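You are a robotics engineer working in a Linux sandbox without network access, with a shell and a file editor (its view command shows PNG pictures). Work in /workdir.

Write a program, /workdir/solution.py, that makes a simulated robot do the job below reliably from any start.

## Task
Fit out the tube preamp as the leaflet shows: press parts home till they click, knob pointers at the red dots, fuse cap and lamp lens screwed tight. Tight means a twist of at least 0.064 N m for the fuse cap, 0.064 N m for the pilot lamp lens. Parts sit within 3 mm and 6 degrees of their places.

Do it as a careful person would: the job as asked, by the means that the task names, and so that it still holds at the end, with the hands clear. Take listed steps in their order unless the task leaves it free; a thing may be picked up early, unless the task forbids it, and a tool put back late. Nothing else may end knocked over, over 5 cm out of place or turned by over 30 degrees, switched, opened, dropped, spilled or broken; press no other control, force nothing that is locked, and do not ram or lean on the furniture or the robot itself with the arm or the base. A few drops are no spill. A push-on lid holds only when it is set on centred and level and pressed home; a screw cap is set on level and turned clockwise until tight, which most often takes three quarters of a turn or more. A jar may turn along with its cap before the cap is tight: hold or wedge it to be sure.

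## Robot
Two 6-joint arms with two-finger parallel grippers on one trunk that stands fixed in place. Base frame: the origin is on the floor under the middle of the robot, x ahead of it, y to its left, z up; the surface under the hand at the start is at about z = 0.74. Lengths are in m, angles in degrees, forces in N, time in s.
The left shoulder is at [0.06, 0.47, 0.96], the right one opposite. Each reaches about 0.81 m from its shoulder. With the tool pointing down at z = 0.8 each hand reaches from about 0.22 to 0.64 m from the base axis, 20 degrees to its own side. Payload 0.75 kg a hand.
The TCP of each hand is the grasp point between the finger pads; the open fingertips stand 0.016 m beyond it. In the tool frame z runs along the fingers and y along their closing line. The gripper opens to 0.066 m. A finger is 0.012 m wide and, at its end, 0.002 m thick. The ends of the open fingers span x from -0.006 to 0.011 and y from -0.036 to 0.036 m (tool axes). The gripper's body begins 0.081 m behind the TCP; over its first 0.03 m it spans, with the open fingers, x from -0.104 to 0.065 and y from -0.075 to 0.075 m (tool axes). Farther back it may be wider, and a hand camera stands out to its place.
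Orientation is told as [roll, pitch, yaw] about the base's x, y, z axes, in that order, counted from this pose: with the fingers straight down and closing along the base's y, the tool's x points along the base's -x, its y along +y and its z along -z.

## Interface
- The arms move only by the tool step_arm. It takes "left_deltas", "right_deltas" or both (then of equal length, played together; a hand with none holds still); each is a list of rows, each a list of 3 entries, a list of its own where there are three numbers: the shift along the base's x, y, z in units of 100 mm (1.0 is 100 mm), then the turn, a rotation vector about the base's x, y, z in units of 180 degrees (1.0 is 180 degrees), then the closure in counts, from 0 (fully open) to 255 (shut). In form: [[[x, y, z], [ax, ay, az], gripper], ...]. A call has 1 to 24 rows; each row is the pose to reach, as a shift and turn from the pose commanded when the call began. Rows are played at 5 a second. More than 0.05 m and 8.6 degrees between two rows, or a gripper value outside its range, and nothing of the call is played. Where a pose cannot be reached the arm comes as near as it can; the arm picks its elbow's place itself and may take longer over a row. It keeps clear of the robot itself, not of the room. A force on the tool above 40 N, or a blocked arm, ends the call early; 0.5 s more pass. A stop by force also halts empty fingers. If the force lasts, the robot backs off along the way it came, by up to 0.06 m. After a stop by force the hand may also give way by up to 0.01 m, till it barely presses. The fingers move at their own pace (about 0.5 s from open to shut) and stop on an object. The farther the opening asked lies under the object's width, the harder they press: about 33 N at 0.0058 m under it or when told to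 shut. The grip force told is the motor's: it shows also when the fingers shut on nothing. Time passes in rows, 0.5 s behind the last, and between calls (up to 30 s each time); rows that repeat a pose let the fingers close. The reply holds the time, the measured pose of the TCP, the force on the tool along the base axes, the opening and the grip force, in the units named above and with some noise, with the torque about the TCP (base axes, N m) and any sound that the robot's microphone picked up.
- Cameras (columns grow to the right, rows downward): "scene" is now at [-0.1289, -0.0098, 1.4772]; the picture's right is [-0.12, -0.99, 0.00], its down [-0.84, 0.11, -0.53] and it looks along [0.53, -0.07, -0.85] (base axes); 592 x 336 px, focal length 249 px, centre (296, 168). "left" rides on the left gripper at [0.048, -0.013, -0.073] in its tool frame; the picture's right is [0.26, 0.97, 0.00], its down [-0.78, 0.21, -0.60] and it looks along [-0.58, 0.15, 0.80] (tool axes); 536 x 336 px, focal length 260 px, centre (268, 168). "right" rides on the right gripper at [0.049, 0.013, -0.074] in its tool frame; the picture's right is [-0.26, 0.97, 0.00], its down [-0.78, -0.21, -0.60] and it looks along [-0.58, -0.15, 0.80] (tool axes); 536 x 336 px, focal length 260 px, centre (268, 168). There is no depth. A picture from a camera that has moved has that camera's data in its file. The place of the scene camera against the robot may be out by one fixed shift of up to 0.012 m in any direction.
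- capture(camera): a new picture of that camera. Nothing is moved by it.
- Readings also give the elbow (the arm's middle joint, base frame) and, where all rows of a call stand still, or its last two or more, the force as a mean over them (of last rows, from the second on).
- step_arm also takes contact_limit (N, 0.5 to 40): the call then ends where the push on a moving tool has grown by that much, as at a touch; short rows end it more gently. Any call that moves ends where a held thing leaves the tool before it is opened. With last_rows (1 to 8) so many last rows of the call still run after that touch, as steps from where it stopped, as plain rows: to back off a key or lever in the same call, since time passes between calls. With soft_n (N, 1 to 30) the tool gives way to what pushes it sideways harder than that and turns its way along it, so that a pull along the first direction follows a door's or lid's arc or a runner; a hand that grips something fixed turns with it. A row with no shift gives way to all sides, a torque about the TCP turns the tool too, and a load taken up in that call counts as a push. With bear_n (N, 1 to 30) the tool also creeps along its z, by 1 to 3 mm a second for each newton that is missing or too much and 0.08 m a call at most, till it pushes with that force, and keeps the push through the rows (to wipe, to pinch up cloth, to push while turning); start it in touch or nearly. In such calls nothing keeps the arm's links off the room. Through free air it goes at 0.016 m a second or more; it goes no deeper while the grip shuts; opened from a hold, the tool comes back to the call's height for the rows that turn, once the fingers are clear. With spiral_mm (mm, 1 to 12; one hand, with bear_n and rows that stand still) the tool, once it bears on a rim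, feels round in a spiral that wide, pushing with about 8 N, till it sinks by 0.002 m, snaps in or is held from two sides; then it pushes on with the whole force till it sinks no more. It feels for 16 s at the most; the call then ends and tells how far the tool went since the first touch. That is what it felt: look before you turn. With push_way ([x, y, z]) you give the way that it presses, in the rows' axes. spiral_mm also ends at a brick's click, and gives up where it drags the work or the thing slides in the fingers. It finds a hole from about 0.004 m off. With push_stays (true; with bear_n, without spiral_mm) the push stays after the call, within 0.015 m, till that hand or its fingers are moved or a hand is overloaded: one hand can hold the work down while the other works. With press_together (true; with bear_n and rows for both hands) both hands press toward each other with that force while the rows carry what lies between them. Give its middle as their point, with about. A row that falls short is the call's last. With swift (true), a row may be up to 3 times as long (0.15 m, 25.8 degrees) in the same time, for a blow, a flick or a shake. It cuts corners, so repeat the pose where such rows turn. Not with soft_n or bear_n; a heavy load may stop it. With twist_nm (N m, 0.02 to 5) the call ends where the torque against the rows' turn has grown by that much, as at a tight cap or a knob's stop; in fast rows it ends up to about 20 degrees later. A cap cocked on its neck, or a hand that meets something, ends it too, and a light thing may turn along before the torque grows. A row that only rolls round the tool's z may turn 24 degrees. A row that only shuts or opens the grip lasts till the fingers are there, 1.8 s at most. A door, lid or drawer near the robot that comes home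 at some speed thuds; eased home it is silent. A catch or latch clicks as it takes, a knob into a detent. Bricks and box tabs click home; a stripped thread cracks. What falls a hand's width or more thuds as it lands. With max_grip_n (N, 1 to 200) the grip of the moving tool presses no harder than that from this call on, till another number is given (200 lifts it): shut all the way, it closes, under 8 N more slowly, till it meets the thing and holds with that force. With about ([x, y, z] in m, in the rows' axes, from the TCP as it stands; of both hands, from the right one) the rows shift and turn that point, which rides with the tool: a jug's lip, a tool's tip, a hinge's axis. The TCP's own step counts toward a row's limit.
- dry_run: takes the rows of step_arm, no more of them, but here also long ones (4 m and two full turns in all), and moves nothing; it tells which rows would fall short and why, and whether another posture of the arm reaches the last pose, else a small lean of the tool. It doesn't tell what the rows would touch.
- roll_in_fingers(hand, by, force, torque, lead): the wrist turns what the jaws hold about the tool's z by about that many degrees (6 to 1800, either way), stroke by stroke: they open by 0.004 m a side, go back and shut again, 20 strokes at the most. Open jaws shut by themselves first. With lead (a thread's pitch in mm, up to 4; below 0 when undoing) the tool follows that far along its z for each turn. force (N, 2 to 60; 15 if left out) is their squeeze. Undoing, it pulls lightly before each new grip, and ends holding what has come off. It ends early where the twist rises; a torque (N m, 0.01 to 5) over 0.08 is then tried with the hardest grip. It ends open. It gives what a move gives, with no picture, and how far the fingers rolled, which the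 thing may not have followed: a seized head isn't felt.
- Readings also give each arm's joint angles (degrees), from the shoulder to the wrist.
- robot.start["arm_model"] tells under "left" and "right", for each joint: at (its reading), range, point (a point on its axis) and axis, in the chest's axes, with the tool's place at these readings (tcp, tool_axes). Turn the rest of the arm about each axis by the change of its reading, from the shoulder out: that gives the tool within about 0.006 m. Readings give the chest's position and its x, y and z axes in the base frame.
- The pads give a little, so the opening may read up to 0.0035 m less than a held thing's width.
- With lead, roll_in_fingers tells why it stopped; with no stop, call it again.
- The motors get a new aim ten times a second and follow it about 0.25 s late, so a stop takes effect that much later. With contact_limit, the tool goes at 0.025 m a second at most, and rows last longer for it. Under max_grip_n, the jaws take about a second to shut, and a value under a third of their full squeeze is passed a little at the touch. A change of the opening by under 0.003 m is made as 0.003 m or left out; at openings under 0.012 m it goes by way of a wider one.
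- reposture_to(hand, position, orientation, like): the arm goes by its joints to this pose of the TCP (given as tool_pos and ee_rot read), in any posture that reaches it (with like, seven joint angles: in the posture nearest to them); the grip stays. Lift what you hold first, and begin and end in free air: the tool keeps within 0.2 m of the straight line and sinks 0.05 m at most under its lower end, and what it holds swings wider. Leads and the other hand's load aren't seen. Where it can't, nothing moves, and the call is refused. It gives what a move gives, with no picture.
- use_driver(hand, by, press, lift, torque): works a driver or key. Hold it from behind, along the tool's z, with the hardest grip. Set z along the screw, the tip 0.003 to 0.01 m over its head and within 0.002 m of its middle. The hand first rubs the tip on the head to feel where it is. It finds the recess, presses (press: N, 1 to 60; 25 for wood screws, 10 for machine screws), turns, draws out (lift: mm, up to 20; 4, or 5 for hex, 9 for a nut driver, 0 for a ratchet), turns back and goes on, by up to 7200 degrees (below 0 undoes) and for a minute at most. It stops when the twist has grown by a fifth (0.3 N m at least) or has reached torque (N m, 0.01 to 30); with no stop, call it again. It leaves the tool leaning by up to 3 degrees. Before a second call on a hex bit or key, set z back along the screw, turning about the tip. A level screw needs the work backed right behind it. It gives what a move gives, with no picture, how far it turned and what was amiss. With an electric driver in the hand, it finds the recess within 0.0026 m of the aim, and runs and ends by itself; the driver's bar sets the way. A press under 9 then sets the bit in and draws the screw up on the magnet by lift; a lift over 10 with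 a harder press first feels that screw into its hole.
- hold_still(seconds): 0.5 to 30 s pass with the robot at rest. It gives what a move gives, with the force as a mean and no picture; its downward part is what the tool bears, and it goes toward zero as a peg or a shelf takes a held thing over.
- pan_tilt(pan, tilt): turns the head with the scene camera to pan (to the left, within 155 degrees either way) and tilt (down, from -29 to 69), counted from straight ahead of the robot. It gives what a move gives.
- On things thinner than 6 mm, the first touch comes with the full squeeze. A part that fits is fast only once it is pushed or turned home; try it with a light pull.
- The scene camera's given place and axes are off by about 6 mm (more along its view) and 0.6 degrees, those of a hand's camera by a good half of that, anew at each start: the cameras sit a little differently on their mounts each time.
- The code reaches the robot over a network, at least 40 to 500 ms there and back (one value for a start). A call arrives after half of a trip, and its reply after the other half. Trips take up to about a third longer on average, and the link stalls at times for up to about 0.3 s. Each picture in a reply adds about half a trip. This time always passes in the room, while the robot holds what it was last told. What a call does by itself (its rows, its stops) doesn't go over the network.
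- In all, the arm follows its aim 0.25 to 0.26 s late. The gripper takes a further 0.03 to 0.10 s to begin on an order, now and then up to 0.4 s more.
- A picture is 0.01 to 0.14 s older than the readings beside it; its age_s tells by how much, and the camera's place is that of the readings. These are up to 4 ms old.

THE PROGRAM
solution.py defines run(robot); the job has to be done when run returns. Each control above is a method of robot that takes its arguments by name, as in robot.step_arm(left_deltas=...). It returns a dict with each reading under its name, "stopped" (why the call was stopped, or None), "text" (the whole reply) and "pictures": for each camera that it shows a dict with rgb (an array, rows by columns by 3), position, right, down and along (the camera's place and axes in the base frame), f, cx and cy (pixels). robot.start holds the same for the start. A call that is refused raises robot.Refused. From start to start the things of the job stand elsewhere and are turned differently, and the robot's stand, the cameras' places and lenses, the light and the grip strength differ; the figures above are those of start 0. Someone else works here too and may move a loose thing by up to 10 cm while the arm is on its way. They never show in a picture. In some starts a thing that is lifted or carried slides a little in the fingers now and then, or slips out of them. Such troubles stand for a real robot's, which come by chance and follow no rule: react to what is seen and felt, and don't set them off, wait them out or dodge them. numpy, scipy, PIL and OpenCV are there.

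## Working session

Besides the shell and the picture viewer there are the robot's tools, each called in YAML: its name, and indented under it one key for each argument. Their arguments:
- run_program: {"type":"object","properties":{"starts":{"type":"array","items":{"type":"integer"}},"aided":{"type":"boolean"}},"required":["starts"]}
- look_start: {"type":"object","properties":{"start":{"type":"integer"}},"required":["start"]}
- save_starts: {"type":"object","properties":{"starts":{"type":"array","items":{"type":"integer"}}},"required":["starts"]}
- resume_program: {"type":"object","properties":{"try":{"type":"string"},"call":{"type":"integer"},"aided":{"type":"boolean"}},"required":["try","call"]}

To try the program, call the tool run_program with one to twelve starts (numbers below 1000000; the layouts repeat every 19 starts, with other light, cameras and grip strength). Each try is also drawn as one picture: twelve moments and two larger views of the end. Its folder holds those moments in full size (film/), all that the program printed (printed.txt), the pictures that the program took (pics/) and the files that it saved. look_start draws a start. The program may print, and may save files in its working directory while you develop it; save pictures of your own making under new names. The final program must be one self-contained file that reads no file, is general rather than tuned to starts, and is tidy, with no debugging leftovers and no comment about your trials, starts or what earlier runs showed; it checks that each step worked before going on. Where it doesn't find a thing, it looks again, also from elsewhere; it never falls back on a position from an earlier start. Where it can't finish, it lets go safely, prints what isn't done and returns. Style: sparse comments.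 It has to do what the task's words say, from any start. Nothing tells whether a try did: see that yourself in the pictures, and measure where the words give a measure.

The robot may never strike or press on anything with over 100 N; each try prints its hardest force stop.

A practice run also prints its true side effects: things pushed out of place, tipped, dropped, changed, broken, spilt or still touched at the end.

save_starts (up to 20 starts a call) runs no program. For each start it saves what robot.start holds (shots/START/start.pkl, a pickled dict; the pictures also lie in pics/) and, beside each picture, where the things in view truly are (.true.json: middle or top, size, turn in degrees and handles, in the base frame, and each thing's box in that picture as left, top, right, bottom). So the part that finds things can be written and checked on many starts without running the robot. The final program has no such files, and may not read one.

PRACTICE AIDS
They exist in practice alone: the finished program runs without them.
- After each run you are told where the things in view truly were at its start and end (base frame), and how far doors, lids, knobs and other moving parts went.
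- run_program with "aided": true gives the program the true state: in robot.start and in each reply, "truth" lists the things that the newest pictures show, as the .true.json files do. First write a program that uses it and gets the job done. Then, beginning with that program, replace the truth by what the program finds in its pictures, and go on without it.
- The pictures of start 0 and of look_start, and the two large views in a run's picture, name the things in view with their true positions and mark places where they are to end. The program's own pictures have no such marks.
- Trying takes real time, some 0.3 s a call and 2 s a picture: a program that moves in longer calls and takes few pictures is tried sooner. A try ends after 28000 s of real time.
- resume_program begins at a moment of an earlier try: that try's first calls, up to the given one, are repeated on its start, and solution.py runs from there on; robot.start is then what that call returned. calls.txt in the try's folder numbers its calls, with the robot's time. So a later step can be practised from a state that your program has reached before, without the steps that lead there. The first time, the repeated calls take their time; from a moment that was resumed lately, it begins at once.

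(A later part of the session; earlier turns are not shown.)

```bash
cd /workdir && cat src/c_fit.py src/d_arm.py
```

```text
# ---------------------------------------------------------------- outlines of round things

class Shape:
    """The visible lines of a solid of revolution, in mm above its foot.

    Walls are (z0, r0, z1, r1); rims are (z, r, halves) with 'n' for the near half, 'f' for the far one.
    """
    SAMPLES = 4

    def __init__(self, walls, rims):
        self.walls, self.rims = walls, rims

    def lines(self, eye):
        """Points and tangents, in short runs, for each place of the camera in the solid's frame."""
        reach, bearing, height = norm(eye[:, :2])[:, None], np.arctan2(eye[:, 1:2], eye[:, :1]), eye[:, 2:]
        points, tangents = [], []

        def add(angle, r, z, *way):
            c, s = np.cos(angle), np.sin(angle)
            along, out, up = way
            points.append(np.stack(np.broadcast_arrays(r * c, r * s, z), -1))
            tangents.append(np.stack(np.broadcast_arrays(out * c - along * s, out * s + along * c, up + 0 * z), -1))

        def spread(runs):
            return (np.arange(runs * self.SAMPLES) + 0.5) / (runs * self.SAMPLES)

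        for z0, r0, z1, r1 in np.reshape(self.walls, (-1, 4)) * MM:
            slope, t = (r1 - r0) / (z1 - z0), spread(max(1, round(np.hypot(z1 - z0, r1 - r0) / (7 * MM))))
            half = np.arccos(np.clip((r0 + slope * (height - z0)) / reach, -1, 1))
            for side in (-1, 1):
                add(bearing + side * half, r0 + t * (r1 - r0), z0 + t * (z1 - z0), 0, slope, 1)
        for z, r, halves in self.rims:
            half, t = np.arccos(np.clip(r * MM / reach, 0, 0.5)), 2 * spread(4) - 1
            for letter, angles in (('n', 0.9 * half * t), ('f', np.pi + (np.pi - half) * t)):
                if letter in halves:
                    add(bearing + angles, r * MM, z * MM, 1, 0, 0)
        shape = (len(eye), -1, self.SAMPLES, 3)
        return np.concatenate(points, 1).reshape(shape), np.concatenate(tangents, 1).reshape(shape)

    def skin(self, step=0.4 * MM):
        """Points and normals all over a hull that lies a millimetre outside the solid."""
        corners = np.r_[np.reshape(self.walls, (-1, 2)), [rim[:2] for rim in self.rims]] + [0, 1]
        corners = np.r_[corners, [(corners[:, 0].min(), 0), (corners[:, 0].max() + 1, 0)]]
        hull, points, normals = cv2.convexHull(np.float32(corners))[:, 0] * MM, [], []
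        for a, b in zip(hull, np.roll(hull, -1, 0)):
            up, out = unit(b - a)[::-1] * [1, -1]
            for z, r in np.linspace(a, b, int(norm(b - a) / step) + 1, endpoint=False):
                angles = np.linspace(0, 2 * np.pi, int(2 * np.pi * r / step), endpoint=False)
                ring = np.c_[np.cos(angles), np.sin(angles), np.ones(len(angles))]
                points.append(ring * [r, r, z])
                normals.append(ring * [out, out, up])
        return np.concatenate(points), np.concatenate(normals)

    def drawn(self, shot, poses):
        """Own points, pixels and unit normals of the lines for each of the poses."""
        R, p = poses[:, :3, :3], poses[:, :3, 3]
        own, tangents = self.lines(np.einsum('hji,hj->hi', R, shot.camera[:3, 3] - p))
        turned = R.transpose(0, 2, 1)[:, None]
        X = own @ turned + p[:, None, None]
        uv = shot.project(X)
        way = unit(shot.project(X + 0.1 * MM * tangents @ turned) - uv)
        return own, uv, way[..., ::-1] * [1, -1]


def outline_scores(shot, shape, poses, blur):
    """How well the picture's edges run along the lines (summed over runs), and how many runs are in view."""
    image, scores, counts = shot.blurred(blur), [], []
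    for first in range(0, len(poses), 500):
        _, uv, normal = shape.drawn(shot, poses[first:first + 500])

        def change(way):
            ahead, behind = (shot.sample(uv + s * blur * way, image, cv2.INTER_LINEAR) for s in (1, -1))
            return norm((ahead - behind).mean(2))

        across, along = change(normal), change(normal[..., ::-1] * [1, -1])
        seen = shot.shows(uv).all(2)
        scores.append((seen * (across - along) / (across + along + 12)).sum(1))
        counts.append(seen.sum(1))
    return np.concatenate(scores), np.concatenate(counts)


def nearest_edges(shot, uv, normal, reach):
    """For each run, the offset along its normal to the clearest edge nearby, and that edge's contrast."""
    steps = np.arange(-reach - 1, reach + 1.01, 0.25)
    profile = shot.sample(uv[:, :, None] + steps[:, None] * normal[:, :, None], shot.blurred(0.5)).mean(1)
    slope, steps = norm(profile[:, 4:] - profile[:, :-4]), steps[2:-2]
    peak = (slope[:, 1:-1] >= slope[:, :-2]) & (slope[:, 1:-1] > slope[:, 2:])
    merit = peak * slope[:, 1:-1] / (slope[:, 1:-1] + 30) * np.exp(-(steps[1:-1] / reach) ** 2)
    best = merit.argmax(1) + 1
    a, b, c = (slope[np.arange(len(best)), best + k] for k in (-1, 0, 1))
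    shift = np.clip(0.5 * (a - c) / np.minimum(a - 2 * b + c, -1e-6), -1, 1)
    return steps[best] + 0.25 * shift, b * (merit.max(1) > 0) * shot.shows(uv).all(1)


class Kind:
    """A kind of part. Sizes are given in mm; tints are (z, r, red, green, blue) on the side of the viewer."""

    def __init__(self, name, count, radius, height, grip, width, walls, rims, tints, cup=([], [])):
        self.name, self.count, self.tints = name, count, np.array(tints, float)
        self.radius, self.height, self.grip, self.width = MM * np.array([radius, height, grip, width])
        self.bare, self.shape = Shape(walls, rims), Shape(walls + cup[0], rims + cup[1])


TRANSFORMER = Kind('input transformer', 2, 18, 59, 31, 35, [(13, 17.6, 54, 17.6)],
                   [(59.2, 11.1, 'nf'), (8.4, 16.6, 'n')],
                   [(25, 17, 33, 47, 75), (45, 17, 37, 55, 88), (59, 5, 212, 205, 200), (58.5, 14.5, 72, 97, 147)])
RECTIFIER = Kind('rectifier', 1, 16, 82, 42, 28.5,
                 [(8, 15.5, 26, 15.5), (30, 14.6, 66, 14.6), (70, 14.1, 75, 13.1), (75, 12.4, 80, 8.1)],
                 [(7.9, 15.5, 'n'), (28, 16, 'n'), (70.3, 14.8, 'n')],
                 [(15, 14, 44, 23, 13), (22, 14, 44, 23, 13), (40, 12, 71, 66, 61), (55, 12, 47, 41, 37)])
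TUBE = Kind('small tube', 4, 10.5, 58, 27, 19.5,
            [(12, 10.3, 43, 10.3), (17, 7, 38, 7.5), (45, 10.6, 49, 9.1), (54, 1.7, 58, 1.2)],
            [(44.9, 10.3, 'n'), (50.1, 9.1, 'n'), (9.2, 10.4, 'n')],
            [(22, 7, 79, 69, 57), (32, 7, 62, 52, 42), (48, 8, 50, 46, 44)])
SHIELD = Kind('tube shield', 4, 13, 63, 36, 24, [(14, 12.6, 60, 12.6)],
              [(63.1, 11.2, 'nf'), (63, 5.2, 'nf'), (60.6, 12.7, 'n'), (0, 13.2, 'n')],
              [(20, 12, 87, 88, 93), (45, 12, 90, 87, 89), (63, 8, 200, 195, 196), (63, 1, 25, 24, 25)])
FUSE = Kind('fuse', 1, 3.2, 32, 25, 5.3, [(11, 3.1, 32, 3.1)], [(31.9, 3, 'nf'), (25.7, 3, 'n')],
            [(17, 3, 157, 146, 137), (22, 3, 157, 146, 137), (5, 9, 25, 29, 34)],
            cup=([(1, 9, 9, 9.2)], [(10, 9.2, 'nf'), (0, 8.8, 'n')]))
CAP = Kind('fuse cap', 1, 10.5, 24, 15, 19.7, [(1, 10.3, 22, 10.3)], [(23.7, 9.9, 'nf'), (0.5, 10, 'n')],
           [(5, 10, 18, 21, 24), (16, 10, 21, 23, 25), (24, 5, 60, 58, 59), (24, 0, 60, 58, 59)])
LENS = Kind('lamp lens', 1, 10.5, 21, 12, 19.2, [(12, 8.6, 16, 7.9), (16, 8.2, 20, 5.4)],
            [(0.3, 9.9, 'n'), (12, 9.1, 'n'), (17.4, 7.6, 'f')],
            [(5, 10, 49, 59, 68), (14, 8, 158, 90, 46), (18, 5, 200, 125, 58)])
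GAIN = Kind('gain knob', 2, 16, 19, 15, 26.4, [(4, 14.3, 18, 13.5)], [(18.8, 13.5, 'nf'), (0.4, 15.7, 'n')],
            [(6, 14, 14, 16, 18), (13, 14, 14, 16, 18), (18.8, 9, 57, 55, 55)])
LEVEL = Kind('level knob', 2, 14, 19, 15, 24, [(4, 11.7, 18, 11.6)], [(19.1, 11.7, 'nf'), (0.1, 13.8, 'n')],
             [(6, 12, 98, 28, 27), (13, 12, 98, 28, 27), (19, 7, 214, 79, 74)])
KINDS = [TRANSFORMER, RECTIFIER, TUBE, SHIELD, FUSE, CAP, LENS, GAIN, LEVEL]


def tint_scores(shot, kind, poses):
    """How well the picture's colours agree with the kind's (summed over tints), and how many are in view."""
    axis, way = poses[:, None, :3, 2], shot.camera[:3, 3] - poses[:, None, :3, 3]
    out = unit(way - axis * (way * axis).sum(2, keepdims=True))
    uv = shot.project(poses[:, None, :3, 3] + MM * (kind.tints[:, :1] * axis + kind.tints[:, 1:2] * out))
    ratio = np.log((shot.sample(uv, shot.blurred(1.0), cv2.INTER_LINEAR) + 15) / (kind.tints[:, 2:] + 15))
    brighter = ratio.mean(2)
    unlike = (brighter / 0.4) ** 2 + ((ratio - brighter[..., None]) ** 2).sum(2) / 0.13 ** 2
    seen = shot.shows(uv)
    return (seen / (1 + unlike)).sum(1), seen.sum(1)


def likeness(shots, kind, poses, blur=None):
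    """From 0 to 1, how much each pose looks like the kind: by colour and, with a blur, by outline too."""
    total, seen = np.sum([tint_scores(shot, kind, poses) for shot in shots], 0)
    colour = total / (seen + 0.3 * len(kind.tints))
    if blur is None:
        return colour
    total, seen = np.sum([outline_scores(shot, kind.shape, poses, blur) for shot in shots], 0)
    return np.sqrt(colour * np.maximum(total, 0) / (seen + 5))


def shifted(T, shifts):
    poses = np.tile(T, (len(shifts), 1, 1))
    poses[:, :3, 3] += shifts
    return poses


def grid(half, step):
    """Level shifts within a square."""
    x, y = np.meshgrid(*[np.arange(-half, half + step / 2, step)] * 2)
    return np.c_[x.ravel(), y.ravel(), np.zeros(x.size)]


def fit_outline(shots, shape, place, doubt, reaches):
    """Fits v so that the shape at place(v) runs along the edges. Gives v and the share of lines that agree."""
    v, share = np.zeros(len(doubt)), 0.0
    for reach in reaches:
        seen = []
        for shot in shots:
            own, uv, normal = (a[0] for a in shape.drawn(shot, place(v)[None]))
            offset, contrast = nearest_edges(shot, uv, normal, reach)
            pixel = norm(place(v)[:3, 3] - shot.camera[:3, 3]) / shot.focal
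            shown = shot.shows(uv).all(1)
            seen.append((shot, own[shown], (uv + offset[:, None, None] * normal)[shown], normal[shown],
                         (contrast / (contrast + 15))[shown], np.hypot(0.35, 0.25 * MM / pixel)))

        def errors(v):
            return np.concatenate([((shot.project(apply(place(v), own)) - uv) * normal).sum(2).mean(1) / scatter
                                   for shot, own, uv, normal, _, scatter in seen])

        weight = np.concatenate([entry[4] for entry in seen])
        v, _ = adjust(lambda v: errors(v) * weight, doubt, v, rounds=3)
        share = ((np.abs(errors(v)) < 1.5) & (weight > 0.3)).sum() / (len(weight) + 3)
    return v, share


def search(shots, kind, poses, most):
    """The likeliest distinct places of a kind among the poses, as (likeness, pose)."""
    poses = poses[np.argsort(-likeness(shots, kind, poses))[:400 * most]]
    scores, found = likeness(shots, kind, poses, 2.0), []
    while len(found) < most and scores.max() > 0.2:
        rough = poses[scores.argmax()]
        scores[norm(poses[:, :3, 3] - rough[:3, 3]) < kind.radius + 8 * MM] = 0
        nearby = shifted(rough, grid(4 * MM, MM))
        finer = likeness(shots, kind, nearby, 1.2)
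        found.append((finer.max(), nearby[finer.argmax()]))
    return sorted(found, key=lambda entry: -entry[0])


def with_pointer(shot, kind, T):
    """The pose of a knob, turned about its axis so that x runs along the white pointer, if that shows."""
    if kind not in (GAIN, LEVEL):
        return T
    angles, offsets = np.radians(np.arange(0, 360, 2.0)), MM * np.arange(-4, 4.01, 0.25)
    radii = np.linspace(2.5 * MM, kind.radius - 5.5 * MM, 7)

    def strip(angle):
        spots = np.exp(1j * angle)[..., None, None] * (radii[:, None] + 1j * offsets)
        uv = shot.project(apply(T, np.stack([spots.real, spots.imag, 0 * spots.real + kind.height], -1)))
        white = np.log(shot.sample(uv, shot.blurred(0.5))[..., 1] + 20)
        return white[..., 8:-8] - np.maximum(white[..., :-16], white[..., 16:])

    ridges = np.sort(strip(angles), 1)[:, :5].mean(1)
    angle = angles[ridges.max(1).argmax()]
    if ridges.max() < 0.12:
        return T
    for _ in range(3):
        ridge = strip(angle)
        weight = np.maximum(ridge - 0.4 * ridge.max(1, keepdims=True), 0) + 1e-6
        middles = weight @ offsets[8:-8] / weight.sum(1)
        angle = angle + np.polyfit(radii, middles, 1, w=np.sqrt(weight.sum(1)))[0]
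    return T @ pose(rot(UP * angle))


class Imprint:
    """How a part looks from near by, fixed to its surface so that it can be found again in the fingers."""
    COARSE, FINE = 2.5, 0.8

    def __init__(self, shot, kind, T):
        points, normals = kind.bare.skin()
        uv = shot.project(apply(T, points))
        facing = ((apply(inv(T), shot.camera[:3, 3]) - points) * normals).sum(1) > 0
        points, uv = (a[facing & shot.shows(uv)] for a in (points, uv))
        self.spots = {}
        for blur, cell in ((self.COARSE, 4), (self.FINE, 2)):
            spread = np.unique(np.round(uv / cell) @ [1, 1000], return_index=True)[1]
            grain = shot.sample(uv[spread], shot.grain(blur), cv2.INTER_LINEAR)
            best = np.argsort(-norm(grain))[:len(spread) // 2 + 50]
            self.spots[blur] = points[spread[best]], grain[best]

    def scores(self, shot, poses, blur):
        (points, then), scores = self.spots[blur], []
        for T in np.array_split(poses, len(poses) // 200 + 1):
            uv = shot.project(points @ T[:, :3, :3].transpose(0, 2, 1) + T[:, None, :3, 3])
            now, seen = shot.sample(uv, shot.grain(blur), cv2.INTER_LINEAR), shot.shows(uv)
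            both, old, new = ((seen * (a * b).sum(-1)).sum(1) for a, b in ((now, then), (then, then), (now, now)))
            scores.append(both / np.sqrt(old * new + 1e-3))
        return np.concatenate(scores)

    def track(self, shot, pad, held, margin):
        """Pose of the part against the pads after it has slid or pivoted between them, and how well that fits."""
        sight = unit(apply(inv(pad), shot.camera[:3, 3]) * [1, 0, 1])
        ways = np.array([np.r_[np.cross([0, 1, 0], sight) * MM, 0, 0, 0], np.r_[sight * 3 * MM, 0, 0, 0],
                         [0, 0, 0, 0, 3 * DEG, 0], [0, 0.7 * MM, 0, 0, 0, 0], [0, 0, 0, DEG, 0, 0]])

        def merit(steps, blur):
            V = steps @ ways
            cost = np.c_[V[:, :3] @ held[:3, :3] * [14, 14, 3], V[:, 3:] * [0.7, 0.25, 0]]
            return self.scores(shot, pad @ screws(V) @ held, blur) - norm(cost)

        steps = np.mgrid[-14:15, -4:5, -7:8, 0:1, 0:1].reshape(5, -1).T
        best = steps[merit(steps, self.COARSE).argmax()]
        around = np.r_[np.mgrid[-1:2, -1:2, -1:2, 0:1, 0:1].reshape(5, -1).T, np.eye(5)[3:], -np.eye(5)[3:]]
        for size in np.repeat([0.6, 0.3, 0.15, 0.08], 4):
            merits = merit(best + size * around, self.FINE)
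            best = best + size * around[merits.argmax()]
        unmoved = merit(np.zeros((1, 5)), self.FINE)[0]
        return (screw(best @ ways) @ held, merits.max()) if merits.max() > unmoved + margin else (held, unmoved)


# ---------------------------------------------------------------- arms
< truncated lines 277-287 >
...                  [(21, 0, -42), (28, 42, -42), (-26, 35, -50), (-22, 0, -50)]])
FINGER_EDGES = MM * np.array([((-3, 0, 16.5), (3, 0, 16.5)), ((-20.4, 3.9, -30), (-5.55, 0, 14)),
                              ((5.5, 2.15, 14), (10.85, 11.1, -10))])
# Gripper body, camera and motor as boxes in the tool frame.
BODY = MM * np.array([((-32, -78, -110), (32, 78, -58)), ((32, -35, -95), (70, 35, -60)),
                      ((-104, -25, -145), (-32, 25, -95))])
PAD = MM * np.array([0, 0, 8])


def hand_points(opening):
    """Points on the outside of the hand, in the tool frame."""
    loops = np.concatenate([np.linspace(a, b, 6) for a, b in zip(FINGER, FINGER[1:])])
    finger = np.concatenate([loops + t * (np.roll(loops, 1, 1) - loops) for t in (0, 0.33, 0.67)]).reshape(-1, 3)
    points = [(finger + [0, opening / 2, 0]) * [1, side, 1] for side in (-1, 1)]
    for low, high in BODY:
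        box = np.stack(np.meshgrid(*[np.linspace(a, b, int((b - a) / 0.014) + 2) for a, b in zip(low, high)]), -1)
        points += [face.reshape(-1, 3) for face in (box[0], box[-1], box[:, 0], box[:, -1], box[:, :, -1])]
    return np.concatenate(points)


class Arm:
    """One arm. Poses are in the chassis frame, and the joints' friction is led by the command."""

    def __init__(self, robot, side, chassis):
        self.robot, self.side, self.chassis = robot, side, chassis
        self.sign = 1 if side == 'left' else -1
        self.chain = Chain(robot.start, side)
        self.offsets, self.drag = np.zeros(6), np.zeros(6)
        self.trim = SAG
        self.opening, self.fixes, self.heard, self.astray = OPEN, [], '', False
        self.note(robot.start)
        self.aim = self.q
        self.told_mount = inv(self.chain.forward(self.q)) @ camera_pose(robot.start['pictures'][side])
        self.mount = self.given_mount = self.told_mount
        self.jaw, self.looks = np.eye(4), 1

    def note(self, reply):
        def reading(name):
            return np.array(reply[f'{self.side}_{name}'])

        axes = Rotation.from_euler('xyz', reading('ee_rot'), degrees=True).as_matrix() @ TOOL_DOWN
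        joints = np.radians(reading('joint angles'))[Chain.JOINTS]
        finer = self.chain.inverse(pose(axes, reading('tool_pos')), joints, limited=False)
        self.q = joints if finer is None else finer
        self.width, self.force = float(reading('width')), reading('contact_force')
        self.torque, self.stopped = reading('torque'), reply.get('stopped')
        self.heard += str(reply.get('heard', ''))

    def at(self, q):
        return inv(self.chassis) @ self.chain.forward(q + self.offsets) @ self.jaw

    @property
    def tool(self):
        return self.at(self.q)

    def heading(self, point):
        """Direction from the shoulder to a point, in degrees."""
        way = point[:2] - apply(inv(self.chassis), self.chain.points[0])[:2]
        return np.arctan2(way[1], way[0]) / DEG

    def distance(self, point):
        return norm(apply(self.chassis, point) - self.chain.points[0])

    def solve(self, goal, near=None):
        if near is None:
            heading = self.heading(goal[:3, 3])
            twist = rotvec(leaning(heading, 0).T @ goal[:3, :3])[2] / DEG
            near = np.radians([-self.sign * heading, 20, 80, 0, 60, -self.sign * twist])
        q = self.chain.inverse(self.chassis @ goal @ inv(self.jaw), near + self.offsets)
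        return None if q is None else q - self.offsets

    def reaches(self, goal, spare=8):
        q = self.solve(goal)
        return q is not None and q[2] > self.chain.limits[2, 0] + spare * DEG

    def send(self, aims, then=None, **options):
        """Plays joint aims as rows. With then, three more rows bring the fingers to that opening."""
        steps = [(aim, self.opening) for aim in aims]
        if then is not None:
            self.opening = min(then, OPEN)
            steps += [(aims[-1] if aims else self.aim, self.opening)] * 3
        for first in range(0, len(steps), 24):
            origin, rows = self.chain.forward(self.aim), []
            for aim, opening in steps[first:first + 24]:
                T = self.chain.forward(aim)
                rows.append([((T - origin)[:3, 3] * 10).tolist(), (rotvec(T @ inv(origin)) / np.pi).tolist(),
                             round(255 * (1 - opening / OPEN))])
            self.note(self.robot.step_arm(**{self.side + '_deltas': rows}, **options))
            self.aim = self.q if self.stopped else aim
            self.astray |= bool(self.stopped) or 'bear_n' in options
            if self.stopped:
                return False
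        return True

    def bridge(self, aims):
        """The aims, with as many between them as the limits on a row ask for."""
        rows = [self.aim]
        for aim in aims:
            for parts in count(1):
                between = np.linspace(rows[-1], aim, parts + 1)
                poses = [self.chain.forward(q) for q in between]
                if all(norm((B - A)[:3, 3]) < 0.047 and norm(rotvec(B @ inv(A))) < 8.1 * DEG
                       for A, B in zip(poses, poses[1:])):
                    break
            rows += list(between[1:])
        return rows[1:]

    def follow(self, path, free=True, still=False):
        """Goes through the joint readings of the path. Joints that are to be still rest within their friction."""
        moving = np.logical_not(still)
        aims, q, turned_at, rest = [], self.q, self.q, self.q + self.trim
        for target in path:
            drag = moving * np.where(np.abs(target - q) > 0.02 * DEG, np.sign(target - q), self.drag)
            turned_at, self.drag, q = np.where(drag == self.drag, turned_at, q), drag, target
            aims.append(np.where(moving, target + self.trim + PLAY * self.drag, rest))
        done = self.send(self.bridge(aims))
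        if done and free:
            short = q - self.q
            telling = moving & (((self.q - turned_at) * self.drag > 0.1 * DEG) | (short * self.drag > 0))
            self.trim = SAG + np.clip(self.trim - SAG + 0.2 * short * telling, -SAG_RANGE, SAG_RANGE)
        return done

    def must_solve(self, goal, near=None):
        q = self.solve(goal, near)
        if q is None:
            raise Mishap(f'a place is out of reach for the {self.side} arm')
        return q

    def straight(self, q, goal, stride):
        """Path along a line that slows down at its end."""
        start, path = self.at(q), []
        length = max(norm((goal - start)[:3, 3]), 0.12 * norm(rotvec(goal @ inv(start))))
        steps = list(np.linspace(0, 1, int(length / stride) + 2)[1:-1])
        if min(length, stride) > 5 * MM:
            steps.append(1 - 0.25 / (len(steps) + 1))
        for t in steps:
            between = self.solve(blend(start, goal, t), q)
            if between is not None:
                q = between
                path.append(q)
        return path + [self.must_solve(goal, q)]

    def curve(self, q, goal):
        """Quick path by the joints that slows down at its end."""
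        target = self.must_solve(goal)
        rows = max(norm((goal - self.at(q))[:3, 3]) / 0.035, np.abs(target - q).max() / (7 * DEG))
        path = list(np.linspace(q, target, int(rows) + 2))
        return path[1:-1] + [target + (path[-2] - target) * t for t in (0.4, 0.1, 0.0)]

    def line(self, goal, stride=15 * MM, free=True):
        return self.follow(self.straight(self.q, goal, stride), free)

    def swing(self, goal):
        return self.follow(self.curve(self.q, goal))

    def lifted(self, T, height):
        """The pose raised to a height, and drawn toward the shoulder as far as the reach asks for."""
        T = raised(T, max(0.0, height - T[2, 3]))
        for _ in range(30):
            if self.reaches(T, 1):
                break
            T = pose(None, -4 * MM * leaning(self.heading(T[:3, 3]), 90)[:, 2]) @ T
        return T

    def rise(self, by):
        """Straight up into free air, where the commanded pose is made known again if a push has changed it."""
        goal = self.lifted(self.tool, self.tool[2, 3] + by)
        for _ in range(4):
            self.line(goal, 7 * MM, free=not self.astray)
            if not self.astray:
                return
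            self.aim = self.q + self.trim + PLAY * self.drag
            if self.tool[2, 3] > goal[2, 3] - 8 * MM:
                break
        self.reset(self.lifted(goal, max(goal[2, 3], self.tool[2, 3]) + 5 * MM))

    def steer(self, q, goal, point):
        """Joint readings with the elbow as in q that put a point of the tool where the goal has it."""
        def misfit(v):
            T = self.at(q + v)
            return np.r_[(apply(T, point) - apply(goal, point)) / (0.1 * MM), rotvec(T @ inv(goal)) / (0.4 * DEG)]

        return q + adjust(misfit, np.where(ELBOW, 1e-5, 1), soft=1e9)[0]

    def above(self, goal, point, height):
        """The pose from which the hand can sink onto the goal with a still elbow."""
        return self.at(self.steer(self.must_solve(goal), raised(goal, height), point))

    def sink(self, goal, point, free=True):
        """Brings a point of the tool straight down to its place. The elbow stays still, for it moves in jerks."""
        if norm(rotvec(self.at(self.steer(self.q, goal, point)) @ inv(goal))) > 2 * DEG:
            self.line(self.above(goal, point, (apply(self.tool, point) - apply(goal, point))[2]))
        gap = (apply(self.tool, point) - apply(goal, point))[2]
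        heights = np.linspace(gap, 0, int(abs(gap) / ((7 if free else 3) * MM)) + 2)[1:]
        return self.follow([self.steer(self.q, raised(goal, height), point) for height in heights], free, ELBOW)

    def reset(self, goal):
        """Joint move of the robot's own, which also makes the commanded pose known."""
        target = self.must_solve(goal)
        self.drag, self.astray = np.sign(target - self.q), False
        self.aim = target + self.trim + PLAY * self.drag
        T = self.chain.forward(self.aim)
        angles = Rotation.from_matrix(T[:3, :3] @ TOOL_DOWN).as_euler('xyz', degrees=True)
        try:
            self.note(self.robot.reposture_to(hand=self.side, position=T[:3, 3].tolist(), orientation=angles.tolist(),
                                              like=np.degrees(np.insert(self.aim, 2, 0)).tolist()))
        except self.robot.Refused:
            self.aim = self.q + self.trim

    def let_go(self, opening):
        """Takes the push off, then opens the fingers."""
        self.drag = np.zeros(6)
        self.send(self.bridge(list(np.linspace(self.aim, self.q + self.trim, 4)[1:])), opening)

    def bear(self, force):
        """Feels for the hole under the held part and pushes it in."""
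        self.send([self.aim] * 2, bear_n=force, push_way=[0, 0, -1], spiral_mm=4)

    def push(self, force, point):
        """Presses straight down at a point, by as much as the soft joints yield to that force."""
        T, J = self.chain.forward(self.q + self.offsets, True)
        lever = apply(self.chassis, point) - T[:3, 3]
        lean = J.T @ np.r_[-force * UP, np.cross(lever, -force * UP)] / STIFFNESS
        aim = self.q + self.trim + lean + PLAY * np.sign(lean) * [0, 1, 1, 0, 1, 0]
        return self.send(self.bridge(list(np.linspace(self.aim, aim, 4)[1:]) + [aim]))

    def look(self):
        reply = self.robot.capture(camera=self.side)
        self.heard += str(reply.get('heard', ''))
        REC['truth'] = reply.get('truth'); reply.get('heard') and say('   >> capture heard', reply['heard'])  #dev
        picture, self.looks = reply['pictures'][self.side], self.looks + 1
        told = camera_pose(picture)
        self.told_mount = blend(self.told_mount, inv(self.chain.forward(self.q)) @ told, 1 / self.looks)
        finer = self.chain.inverse(told @ inv(self.told_mount), self.q, limited=False)
        self.q = self.q if finer is None else finer
        shot = Shot(picture, self.tool @ self.mount)
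        for side in (-1, 1) if self.width > 15 * MM else ():
            corners = (FINGER.reshape(-1, 3) + [0, self.width / 2, 0]) * [1, side, 1]
            outline = cv2.convexHull(np.int32(shot.project(corners, self.mount)))
            cv2.fillConvexPoly(shot.free, outline, 0.0)
        return shot

    def find_fingers(self, shots):
        """Moves the tool frame to the middle of the fingertips, as the camera shows them."""
        shot = shots[0]
        shot.rgb, shot.blurs, shot.camera = np.max([s.rgb for s in shots], 0), {}, self.mount
        shot.free = np.ones_like(shot.free)
        t = (np.arange(16).reshape(4, 4, 1) + 0.5) / 16
        runs = [((a + t * (b - a) + [0, OPEN / 2, 0]) * [1, side, 1], (0 * t + b - a) * [side, 1, side])
                for side in (-1, 1) for a, b in FINGER_EDGES]
        points, tangents = map(np.concatenate, zip(*runs))

        def drawn(shift):
            uv = shot.project(points + shift)
            return uv, unit(shot.project(points + shift + 0.01 * tangents) - uv)[..., ::-1] * [1, -1]

        usual = np.array([2.6 * MM, 0, 0])
        shifts = usual + MM * np.mgrid[-6:6.1:1.5, -6:6.1:1.5, -9:9.1:1.5].reshape(3, -1).T
        uv, normal = drawn(shifts[:, None, None])
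        light = np.log(shot.blurred(1.5).max(2) + 20)
        contrast = (shot.sample(uv + 3 * normal, light) - shot.sample(uv - 3 * normal, light)).mean(2)
        shift = shifts[np.abs(np.tanh(contrast).mean(1)).argmax()]
        for reach in (5, 3, 2):
            uv, normal = drawn(shift)
            offset, _ = nearest_edges(shot, uv, normal, reach)
            shift = usual + adjust(lambda v: (((drawn(usual + v)[0] - uv) * normal).sum(2).mean(1) - offset) / 0.5,
                                   [3 * MM] * 3, shift - usual)[0]
        self.jaw = pose(None, shift)
        self.mount, self.given_mount = inv(self.jaw) @ self.mount, inv(self.jaw) @ self.given_mount

    def keep_fix(self, camera, information):
        """Stores where the marks show the camera to be at the present joint readings."""
        scatter = np.linalg.inv(information) + np.diag(np.repeat([0.3 * MM, 0.1 * DEG], 3) ** 2)
        self.fixes.append((self.q, camera, np.linalg.cholesky(np.linalg.inv(scatter)).T))


def calibrate(arms, rough):
    """Fits the joint offsets, the camera mounts and the chassis pose to all camera fixes."""
    prior = np.r_[[0.015, 0.015, 0.004, 0.05], ([0.06] * 6 + [0.004] * 3 + [0.008] * 3) * len(arms)]

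    def adopt(v):
        chassis = pose(rot(UP * v[3]) @ rough[:3, :3], rough[:3, 3] + v[:3])
        for arm, own in zip(arms, v[4:].reshape(-1, 12)):
            arm.chassis, arm.offsets, arm.mount = chassis, own[:6], arm.given_mount @ screw(own[6:])

    def misfit(v):
        adopt(v)
        return np.concatenate([weight @ unscrew(inv(camera) @ arm.at(q) @ arm.mount)
                               for arm in arms for q, camera, weight in arm.fixes])

    v, _ = adjust(misfit, prior, soft=1000, rounds=3)
    v, _ = adjust(misfit, prior, v, soft=4)
    return np.sqrt(np.mean(misfit(v) ** 2))
```

```bash
cd /workdir && sed -n 1,16p src/d_arm.py; cat src/e_cell.py src/f_plan.py src/z_run.py
```

```text
# ---------------------------------------------------------------- arms

OPEN = 0.066
ELBOW = np.arange(6) == 2
PLAY = np.radians([0.14, 0.8, 0.34, 0.08, 0.13, 0.10])     # half the friction band of each joint
SAG = np.radians([0, -1.2, -0.32, 0, -0.14, 0])            # the middle of that band
SAG_RANGE = np.radians([0.15, 0.35, 0.45, 0.35, 0.35, 0.35])
STIFFNESS = np.array([135.0, 230.0, 230.0, 30.0, 80.0, 16.0])
# Three cross-sections of a finger from its pad's middle line, a little on the large side.
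FINGER = MM * np.array([[(6.5, 0, 17.5), (6.5, 3, 17.5), (-6.5, 3, 17.5), (-6.5, 0, 17.5)],
                        [(14, 0, -20), (15, 19, -20), (-15, 19, -20), (-14, 0, -20)],
                        [(21, 0, -42), (28, 42, -42), (-26, 35, -50), (-22, 0, -50)]])
FINGER_EDGES = MM * np.array([((-3, 0, 16.5), (3, 0, 16.5)), ((-20.4, 3.9, -30), (-5.55, 0, 14)),
                              ((5.5, 2.15, 14), (10.85, 11.1, -10))])


# ---------------------------------------------------------------- the work place

TOP_HEIGHT = 0.802
# Views of the printed marks: fingertip place in mm, then heading, tilt and roll in degrees.
SURVEY = {
    'left': [((-40, 150, 120), 30, 40, -135), ((-60, 80, 130), -30, 40, -90), ((-140, 180, 100), -15, 0, -90),
             ((-80, 190, 80), 15, 0, -45), ((10, 0, 110), 0, 25, 135), ((-130, 15, 110), 15, 35, 0)],
    'right': [((-100, -60, 130), -30, 40, 90), ((10, -110, 160), 30, 40, 45), ((-70, -120, 100), 30, 5, 45),
              ((-130, -130, 110), 30, 40, -90), ((-80, 30, 80), -30, 40, 0), ((-140, -90, 90), -15, 0, 0)]}


class Cell:
    """Both arms, and where the chassis stands between them."""

    def __init__(self, robot):
        self.robot = robot
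        self.rough = self.sight_chassis()
        self.arms = self.left, self.right = [Arm(robot, side, self.rough) for side in ('left', 'right')]

    def sight_chassis(self):
        score, chassis = find_chassis(self.robot.start['pictures']['scene'], TOP_HEIGHT)
        for pan in (0, 25, -25):
            if score < 0.45:
                self.robot.pan_tilt(pan=pan, tilt=50)
                score, chassis = find_chassis(self.robot.capture(camera='scene')['pictures']['scene'], TOP_HEIGHT)
        if score < 0.35:
            raise Trouble('the chassis was not found')
        return chassis

    def other(self, arm):
        return self.right if arm is self.left else self.left

    def rest_pose(self, arm):
        point = apply(inv(arm.chassis), [0.38, 0.29 * arm.sign, 0.98])
        return pose(leaning(arm.heading(point), 15), point)

    def survey(self):
        """Calibrates each arm against the marks printed on the chassis."""
        for arm in self.arms:
            arm.reset(self.rest_pose(arm))
        shots = {arm: [] for arm in self.arms}
        for arm in self.arms:
            for attempt, (point, turn, tilt, roll) in enumerate(SURVEY[arm.side] * 2):
                if attempt >= 6 and len(arm.fixes) >= 5:
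                    break
                point = MM * np.array(point) + UP * 0.02 * (attempt >= 6)
                view = pose(leaning(arm.heading(point) + turn, tilt, roll), point)
                if not arm.reaches(view, 2):
                    continue
                arm.swing(view)
                shots[arm].append(arm.look())
                marks, camera, information = find_marks(shots[arm][-1])
                if len(marks) >= 10:
                    arm.keep_fix(camera, information)
                    misfit = calibrate(self.arms, self.rough)
            if len(arm.fixes) < 3 or misfit > 3:
                raise Trouble(f'the {arm.side} camera could not make out the chassis')
            arm.swing(self.rest_pose(arm))
        for arm in self.arms:
            arm.find_fingers(shots[arm])


# ---------------------------------------------------------------- what stands where

class Seat:
    """A place on the chassis, in mm. The part's foot first touches at entry, is in at caught, and is led down to led."""

    def __init__(self, name, kind, x, y, z, entry, caught, led, radius=0):
        self.name, self.kind, self.pose = name, kind, pose(None, MM * np.array([x, y, z]))
        self.entry, self.caught, self.led, self.radius = MM * np.array([entry, caught, led, radius])

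    def at(self, height):
        return raised(self.pose, height - self.pose[2, 3])


class Part:
    """A part with the pose of its foot; x is along a knob's pointer or a plug's key."""

    def __init__(self, kind, T):
        self.kind, self.pose, self.seated = kind, T, False


VALVES = [('V4', -22), ('V3', 28), ('V2', 78), ('V1', 128)]
SEATS = ([Seat(name, kind, 62, y, 1, 8, 5.5, 1, 15) for name, kind, y in
          (('RECTIFIER', RECTIFIER, -22), ('INPUT 2', TRANSFORMER, 50), ('INPUT 1', TRANSFORMER, 115))]
         + [Seat(name, TUBE, 2, y, 1, 8, 5.5, 1, 12) for name, y in VALVES]
         + [Seat(name, SHIELD, 2, y, 0.5, 59, 43, 26) for name, y in VALVES]
         + [Seat('FUSE', FUSE, -58, -131, 0, 21, 16.5, 13, 10), Seat('POWER', LENS, -58, -83, 2, 15, 6.6, 4, 8),
            Seat('FUSE', CAP, -58, -131, 12.3, 31, 19, 14)]
         + [Seat(name, kind, -62, y, 3, 12, 8.5, 3, 4) for name, kind, y in
            zip(('GAIN 1', 'LEVEL 1', 'GAIN 2', 'LEVEL 2'), (GAIN, LEVEL, GAIN, LEVEL), SHAFTS)])
KNOBS, SCREWED, PINNED = (GAIN, LEVEL), (CAP, LENS), (TRANSFORMER, RECTIFIER, TUBE)
KEYED = KNOBS + (TRANSFORMER, RECTIFIER)
# Heights that a foot can stand at: table, mat, the rack's holes, the rack, the top plate.
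TABLE, MAT, HOLES, RACK, PLATE = MM * np.array([-62, -50, -43, -36, 0])
# The chassis, a little low so that fingertips may come near its top, and its mains transformer.
BLOCKS = MM * np.array([((-97, -162, -60), (97, 162, -4)), ((19, -151, 0), (101, -69, 63))])
TILTS = np.arange(0, 41, 4)
GAP, STROKE = 15 * MM, 120


def yaw_of(T):
    return np.arctan2(T[1, 0], T[0, 0]) / DEG


def tilt_of(T):
    """Angle between the z axis and the vertical, in degrees."""
    return np.arccos(min(abs(T[2, 2]), 1.0)) / DEG


def grasp_pose(kind, T, heading, tilt):
    """Tool pose that has the pads on the axis of a standing part."""
    return pose(leaning(heading, tilt), T[:3, 3] + UP * kind.grip) @ pose(None, -PAD)


def part_points(kind):
    angle, z = np.meshgrid(np.radians(np.arange(0, 360, 30)), np.linspace(0, kind.height, 5))
    return np.c_[kind.radius * np.cos(angle.ravel()), kind.radius * np.sin(angle.ravel()), z.ravel()]


def clearance(points, parts):
    """Least distance of each set of points from the chassis and the parts."""
    gaps = [np.maximum(low - points, points - high).max(-1).min(-1) for low, high in BLOCKS]
    posts = [(seat.at(0), seat.radius, seat.entry) for seat in SEATS if seat.radius]
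    low, high = points.reshape(-1, 3).min(0), points.reshape(-1, 3).max(0)
    for T, radius, height in posts + [(part.pose, part.kind.radius, part.kind.height) for part in parts]:
        if np.maximum(low - T[:3, 3], T[:3, 3] - high).max() < height + 0.04:
            own = (points - T[:3, 3]) @ T[:3, :3]
            gaps.append(np.maximum(np.hypot(own[..., 0], own[..., 1]) - radius,
                                   np.abs(own[..., 2] - height / 2) - height / 2).min(-1))
    return np.min(gaps, 0)


def merits(poses, opening, parts):
    """Room round the hand at each tool pose, in mm up to what is ample; far below zero where there is none."""
    hand = hand_points(opening)
    room = clearance(np.array([apply(T, hand) for T in poses]), parts) / MM
    return np.where(room > 1.5, np.minimum(room, 10), -1000)


def grips(arm, kind, T, parts, headings):
    """Merit of each tilt and heading for a grip on a part that stands at T."""
    room = np.array([merits([grasp_pose(kind, T, heading, tilt) for heading in headings], kind.width + GAP, parts)
                     for tilt in TILTS])
    aside = np.abs(headings - arm.heading(T[:3, 3]))
    return room - 0.04 * aside - 1000 * (aside > 85) - 0.08 * TILTS[:, None]


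def plan_move(arm, part, goal, others, keyed, steepest=40):
    """Tool poses for taking a standing part and for putting it at the goal, or None."""
    kind, spread = part.kind, np.arange(-80, 81, 10)
    takes = 10 * round(arm.heading(part.pose[:3, 3]) / 10) + spread
    puts = takes + yaw_of(goal @ inv(part.pose)) if keyed else arm.heading(goal[:3, 3]) + spread
    merit = grips(arm, kind, part.pose, others, takes)[:, :, None] + grips(arm, kind, goal, others, puts)[:, None]
    merit -= 1000 * (keyed * (1 - np.eye(len(takes))) + (TILTS > steepest)[:, None, None])

    @cache
    def reached(putting, heading, tilt):
        T = grasp_pose(kind, goal if putting else part.pose, heading, tilt)
        return arm.reaches(T, 10) and arm.reaches(raised(T, 0.07), 3)

    for index in np.argsort(-merit, axis=None)[:(merit > -100).sum()]:
        t, i, j = np.unravel_index(index, merit.shape)
        if reached(True, puts[j], TILTS[t]) and reached(False, takes[i], TILTS[t]):
            return grasp_pose(kind, part.pose, takes[i], TILTS[t]), grasp_pose(kind, goal, puts[j], TILTS[t])
    return None


def plan_stroke(arm, seat, others):
    """Heading and tilt at which a clockwise stroke has the most room and stays in reach."""
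    plans = []
    for aside in range(-30, 31, 10):
        heading = arm.heading(seat.pose[:3, 3]) + STROKE / 2 + aside
        for tilt in TILTS[:6]:
            poses = [grasp_pose(seat.kind, seat.at(seat.led), heading - turn, tilt) for turn in range(0, STROKE + 1, 15)]
            near = arm.reaches(raised(poses[0], 0.02)) and arm.reaches(poses[-1])
            merit = merits(poses, seat.kind.width + GAP, others).min() - 0.02 * abs(aside) - 0.2 * tilt
            plans.append((near, merit, heading, tilt))
    return max(plans)[2:]


def run(robot):
    job, left = None, list(SEATS)
    try:
        job = Job(robot)
        job.survey()
        while left:
            job.fit(left[0])
            left.pop(0)
    except (Trouble, robot.Refused) as why:
        print(f'Stopped: {why}.')
    try:
        if job:
            job.park()
    except (Trouble, robot.Refused) as why:
        print(f'The hand is not parked: {why}.')
    print('Not done: ' + ', '.join(f'{seat.kind.name} at {seat.name}' for seat in left) if left else 'All parts fitted.')
```

```bash
cd /workdir && sed -n 1,290p src/g_job.py
```

```text
# ---------------------------------------------------------------- the job

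# Views of loose parts: the point looked at, from the middle of their area, and its distance in mm, then rise and turn.
STOCK_VIEWS = [((0, 0, -30), 280, 57, 0), ((10, -25, -30), 270, 54, 40), ((10, -15, -30), 270, 54, -40),
               ((120, -5, -20), 240, 48, 0)]
AREAS = MM * np.array([(0, 270, 0), (-180, 110, 0), (-110, 380, 0)])
RELAYS = MM * np.array([(-185, y) for y in (-50, -100, 0, -150, 50)])
TURNING_GRIP, TIGHT = 25, 0.075
HARD = 0  #dev


class Job(Cell):
    """Fits the parts one by one, and looks at the outcome of each step."""

    def __init__(self, robot):
        super().__init__(robot)
        self.parts, self.arm = [], self.left
        self.load = self.held = self.imprint = self.lost = None
        self.bias = np.eye(4)

    def others(self, part):
        return [other for other in self.parts if other is not part]

    def missing(self, kind):
        return kind.count - sum(part.kind is kind for part in self.parts)

    def nearest_arms(self, point):
        return sorted(self.arms, key=lambda arm: arm.distance(point))

    @property
    def tool(self):
        return self.bias @ self.arm.tool

    @property
    def foot(self):
        return (self.tool @ self.held)[:3, 3]

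    # ------------------------------------------------------------ moving

    def use(self, arm):
        if arm is not self.arm:
            self.travel(self.rest_pose(self.arm))
            self.arm = arm

    def travel(self, goal):
        """Up, across and down to a tool pose, just high enough to clear everything."""
        arm = self.arm
        if arm.astray:
            arm.rise(0.02)
        points = hand_points(max(arm.opening, arm.width))
        if self.load:
            points = np.r_[points, apply(self.held, part_points(self.load.kind))]
        for height in np.arange(min(arm.tool[2, 3], goal[2, 3], 0.2), 0.21, 8 * MM):
            up = arm.straight(arm.q, arm.lifted(arm.tool, height), 20 * MM)
            across = arm.curve(up[-1], arm.lifted(goal, height))
            swept = np.array([apply(arm.at(q), points) for q in np.linspace(up[-1], across[-1], 3 * len(across))])
            if min(clearance(swept, self.others(self.load)).min(), swept[..., 2].min() - RACK) > 13 * MM:
                break
        down = arm.straight(across[-1], goal, 15 * MM) if height > goal[2, 3] else []
        self.bias = np.eye(4)
        arrived = arm.follow(up + across + down)
        if self.load:
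            self.check_load()
        if not arrived:
            raise Mishap('the arm met something on its way')

    def sink(self, goal, point, free=True):
        """Comes down onto a tool pose, with the error that the marks last showed taken off."""
        self.arm.sink(inv(self.bias) @ goal, point, free)

    def back_off(self, part):
        """Lifts the open fingers clear of the part between them."""
        tips = apply(self.tool, [0, 0, 0.017])[2]
        self.arm.rise(max(part.pose[2, 3] + part.kind.height + 0.016 - tips, 0.015))

    # ------------------------------------------------------------ looking

    def look(self):
        """A picture whose camera pose is corrected by the marks that it shows."""
        shot = self.arm.look()
        camera = correct_camera(shot)
        if camera is not None:
            self.bias = camera @ inv(shot.camera)
        shot.camera = self.bias @ shot.camera
        return shot

    def view(self, target, distance, rise, turn):
        arm = self.arm
        heading = arm.heading(target) + turn
        R = leaning(heading, 57 - rise)
        goal = pose(R, target - distance * leaning(heading, 90 - rise)[:, 2] - R @ arm.mount[:3, 3])
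        arm.opening = OPEN
        self.travel(arm.lifted(goal, 0))
        return self.look()

    def take_stock(self, arm, middle):
        """Looks at the area round a point from several sides, and notes the loose parts that stand there."""
        self.use(arm)
        tag('stock')  #dev
        shots = [self.view(middle + MM * np.array(target) * [1, arm.sign, 1], distance * MM, rise, turn)
                 for target, distance, rise, turn in STOCK_VIEWS]
        self.note_stock(shots, middle + MM * np.array([30, 20 * arm.sign, 0]))

    def note_stock(self, shots, middle):
        self.parts = [part for part in self.parts if part.seated or norm((part.pose[:3, 3] - middle)[:2]) > 0.15
                      or likeness(shots, part.kind, shifted(part.pose, grid(3 * MM, MM)), 1.2).max() > 0.25]
        spots = middle + grid(0.18, 3 * MM)
        inside = (np.abs(spots[:, :2]) < BLOCKS[0, 1, :2]).all(1)
        found = []
        for level in (TABLE, MAT, HOLES, PLATE):
            free = (inside == (level == PLATE)) & (clearance(spots[:, None] + UP * (level + 0.01), self.parts) > 8 * MM)
            poses = shifted(np.eye(4), spots[free] + UP * level)
            found += [(score - 0.04 * (level != (HOLES if kind in PINNED else MAT)), kind, T)
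                      for kind in KINDS if self.missing(kind) and free.any()
                      for score, T in search(shots, kind, poses, self.missing(kind) + 1)]
        for score, kind, T in sorted(found, key=lambda entry: -entry[0]):
            if score > 0.34 and self.missing(kind) and clearance(apply(T, [UP * 0.01]), self.parts) > 0.7 * kind.radius:
                for shot in shots:
                    T = with_pointer(shot, kind, T)
                self.parts.append(Part(kind, T))
                say('found %.2f' % score, kind.name, T[:3, 3] / MM)  #dev

    def seek(self, kind):
        """Looks for missing parts: where one was lost, then beside the chassis, then farther off."""
        places = [(arm, area * [1, arm.sign, 1]) for area in AREAS for arm in (self.arm, self.other(self.arm))]
        if self.lost is not None:
            places.insert(0, (self.nearest_arms(self.lost)[0], self.lost * [1, 1, 0]))
        self.lost = None
        for arm, middle in places:
            self.take_stock(arm, middle)
            if not self.missing(kind):
                break

    def lose(self, part, why):
        self.parts.remove(part)
        self.lost = self.foot if self.load else part.pose[:3, 3]
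        self.load = None
        raise Mishap(f'a {part.kind.name} {why}')

    def locate(self, part, span, earlier=()):
        """Looks at a part from near by, and round about if it is not where it was. Gives the picture."""
        shot, kind = self.look(), part.kind

        def refine(T):
            shift, share = fit_outline([*earlier, shot], kind.shape, lambda v: pose(None, v) @ T, [2 * MM] * 3, (6, 4, 3, 2))
            return share, with_pointer(shot, kind, pose(None, shift) @ T)

        share, T = refine(part.pose)
        for _, rough in search([shot], kind, shifted(part.pose, grid(span, 1.5 * MM)), 1) if share < 0.6 else ():
            share, T = max((share, T), refine(rough), key=lambda fit: fit[0])
        score = likeness([shot], kind, T[None], 1.5)[0]
        say('locate %.2f %.2f' % (score, share), (T - part.pose)[:3, 3] / MM, 'yaw %.0f' % yaw_of(T), truth_of(self, kind, T))  #dev
        if share < 0.42 or score < 0.2:
            self.lose(part, 'is no longer where it was')
        part.pose = T
        return shot

    def see_load(self, touched=False):
        """Finds how the held part lies in the fingers now, and gives the picture."""
        self.check_load()
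        shot, part = self.look(), self.load
        held, fit = self.imprint.track(shot, self.tool @ pose(None, PAD), pose(None, -PAD) @ self.held,
                                       0.015 if touched else 0.06)
        part.pose = with_pointer(shot, part.kind, self.tool @ pose(None, PAD) @ held)
        say('load %.2f' % fit, 'moved', unscrew(held @ inv(pose(None, -PAD) @ self.held))[[0, 2, 4]] / [MM, MM, DEG], 'tilt %.0f' % tilt_of(part.pose), 'yaw %.0f' % yaw_of(part.pose), 'bias', (self.tool - self.arm.tool)[:3, 3] / MM, truth_of(self, part.kind, part.pose))  #dev
        self.held = inv(self.tool) @ part.pose
        return shot

    def check_load(self):
        if self.arm.width < 0.5 * self.load.kind.width:
            self.lose(self.load, 'has left the fingers')

    def inspect(self, part, seat):
        """Looks at a part that has been let go of in its seat, and gives its pose against the seat."""
        kind = part.kind
        poses = shifted(seat.pose, MM * np.mgrid[-1.5:1.6:0.5, -1.5:1.6:0.5, -1:8.1:0.75].reshape(3, -1).T)
        for turn in (None, 0, 35):
            shot = self.look() if turn is None else self.view(apply(seat.pose, UP * kind.height / 2), 0.17, 57, turn)
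            total, seen = outline_scores(shot, kind.bare, poses, 1.0)
            scores = total / (seen + 2)
            T = poses[scores.argmax()]
            shift, _ = fit_outline([shot], kind.bare, lambda v: pose(None, v) @ T, [MM] * 3, (2, 1.5))
            part.pose = with_pointer(shot, kind, pose(None, shift) @ T)
            say('inspect %.2f' % scores.max(), (part.pose - seat.pose)[:3, 3] / MM, 'yaw %.1f' % yaw_of(part.pose), truth_of(self, kind, part.pose))  #dev
            if scores.max() > 0.3:
                return inv(seat.pose) @ part.pose
        self.lose(part, 'has not stayed in its seat')

    # ------------------------------------------------------------ taking and putting

    def take(self, part, grasp):
        """Grips a part and lifts it. False if it stands too far from where the grasp was planned."""
        arm, kind, planned = self.arm, part.kind, part.pose[:3, 3]

        def aim():
            return pose(None, part.pose[:3, 3] - planned) @ grasp

        arm.opening = kind.width + GAP
        tag('pre')  #dev
        self.travel(arm.above(grasp, PAD, max(0.045, kind.height - kind.grip + 0.024)))
        first = self.locate(part, 21 * MM)
        tag('at')  #dev
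        for attempt in range(4):
            if norm(part.pose[:3, 3] - planned) > 7 * MM:
                return False
            self.sink(aim(), PAD)
            shot = self.locate(part, 9 * MM, [first])
            error = apply(self.tool, PAD) - apply(aim(), PAD)
            say('grasp error', error / MM)  #dev
            if norm(error[:2]) < (2.5 + 0.4 * attempt) * MM and abs(error[2]) < (3.2 + 0.4 * attempt) * MM:
                break
            arm.rise(0.022)
        else:
            return False
        tag('shut')  #dev
        self.imprint = Imprint(shot, kind, part.pose)
        if not self.shut(part, 200):
            self.lose(part, 'was not between the fingers')
        self.load, self.held = part, inv(self.tool) @ part.pose
        axis = self.held[:3, 2]
        self.held[:3, :3] = turn_between(axis, unit(axis * [1, 0, 1])) @ self.held[:3, :3]
        self.held[1, 3] = 0
        self.imprint = Imprint(self.see_load(), kind, part.pose)
        tag('lift')  #dev
        arm.line(raised(arm.tool, 0.02), 4 * MM, free=False)
        self.check_load()
        return True

    def shut(self, part, force):
        """Closes the fingers on a part, and opens them again if it is not there."""
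        arm = self.arm
        arm.send([], 0, max_grip_n=force)
        say('width %.1f' % (arm.width / MM))  #dev
        found = abs(arm.width - part.kind.width) < 4 * MM
        if not found:
            arm.let_go(max(arm.width + GAP / 2, part.kind.width + GAP))
        return found

    def holding(self, goal, put):
        """The tool pose that has the load at a goal. A part without a key is turned as suits the planned tool pose."""
        keyed = self.load.kind in KEYED and goal[2, 3] > RACK
        return goal @ pose(rot(UP * DEG * (0 if keyed else yaw_of(put @ self.held @ inv(goal))))) @ inv(self.held)

    def carry(self, goal, put, height):
        tag('high')  #dev
        self.travel(self.arm.above(self.holding(goal, put), self.held[:3, 3], height))
        self.see_load()

    def lower(self, goal, put):
        tag('down')  #dev
        say('from', (self.foot - goal[:3, 3]) / MM)  #dev
        self.sink(self.holding(goal, put), self.held[:3, 3], free=False)
        say('lowered', (self.foot - goal[:3, 3]) / MM, 'tilt %.1f' % tilt_of(self.tool @ self.held), 'F', self.arm.force)  #dev
        self.check_load()

    def release(self):
        self.arm.let_go(self.load.kind.width + GAP)
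        self.load = None

    def set_down(self, goal, put):
        part = self.load
        self.carry(goal, put, 0.018)
        self.lower(raised(goal, -4 * MM), put)
        part.pose = pose(rot(UP * yaw_of(self.tool @ self.held) * DEG), np.r_[self.foot[:2], goal[2, 3]])
        self.release()
        self.back_off(part)

    def free_spots(self, part):
        return [spot for spot in RELAYS if clearance(np.array([[*spot, TABLE + 0.01]]), self.others(part)) > 0.04]

    def put_aside(self):
        """Stands the load on the table in front of the chassis."""
        self.arm.rise(0.02)
        spot = min((np.r_[spot, TABLE] for spot in self.free_spots(self.load)), key=self.arm.distance)
        self.set_down(pose(None, spot), pose(leaning(self.arm.heading(spot), max(tilt_of(self.held), 5))))

    def relay(self, part):
        """Puts a part on the table in front of the chassis, where both arms reach it."""
        for turn in sorted(range(-160, 181, 20), key=abs) if part.kind in KEYED else (0,):
            for spot in self.free_spots(part)[:2]:
                for arm in self.nearest_arms(part.pose[:3, 3]):
                    goal = pose(rot(UP * turn * DEG), (*spot, TABLE))
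                    move = plan_move(arm, part, goal, self.others(part), part.kind in KEYED)
                    if move:
                        self.use(arm)
                        say('relay', describe(move))  #dev
                        if self.take(part, move[0]):
                            self.set_down(goal, move[1])
```

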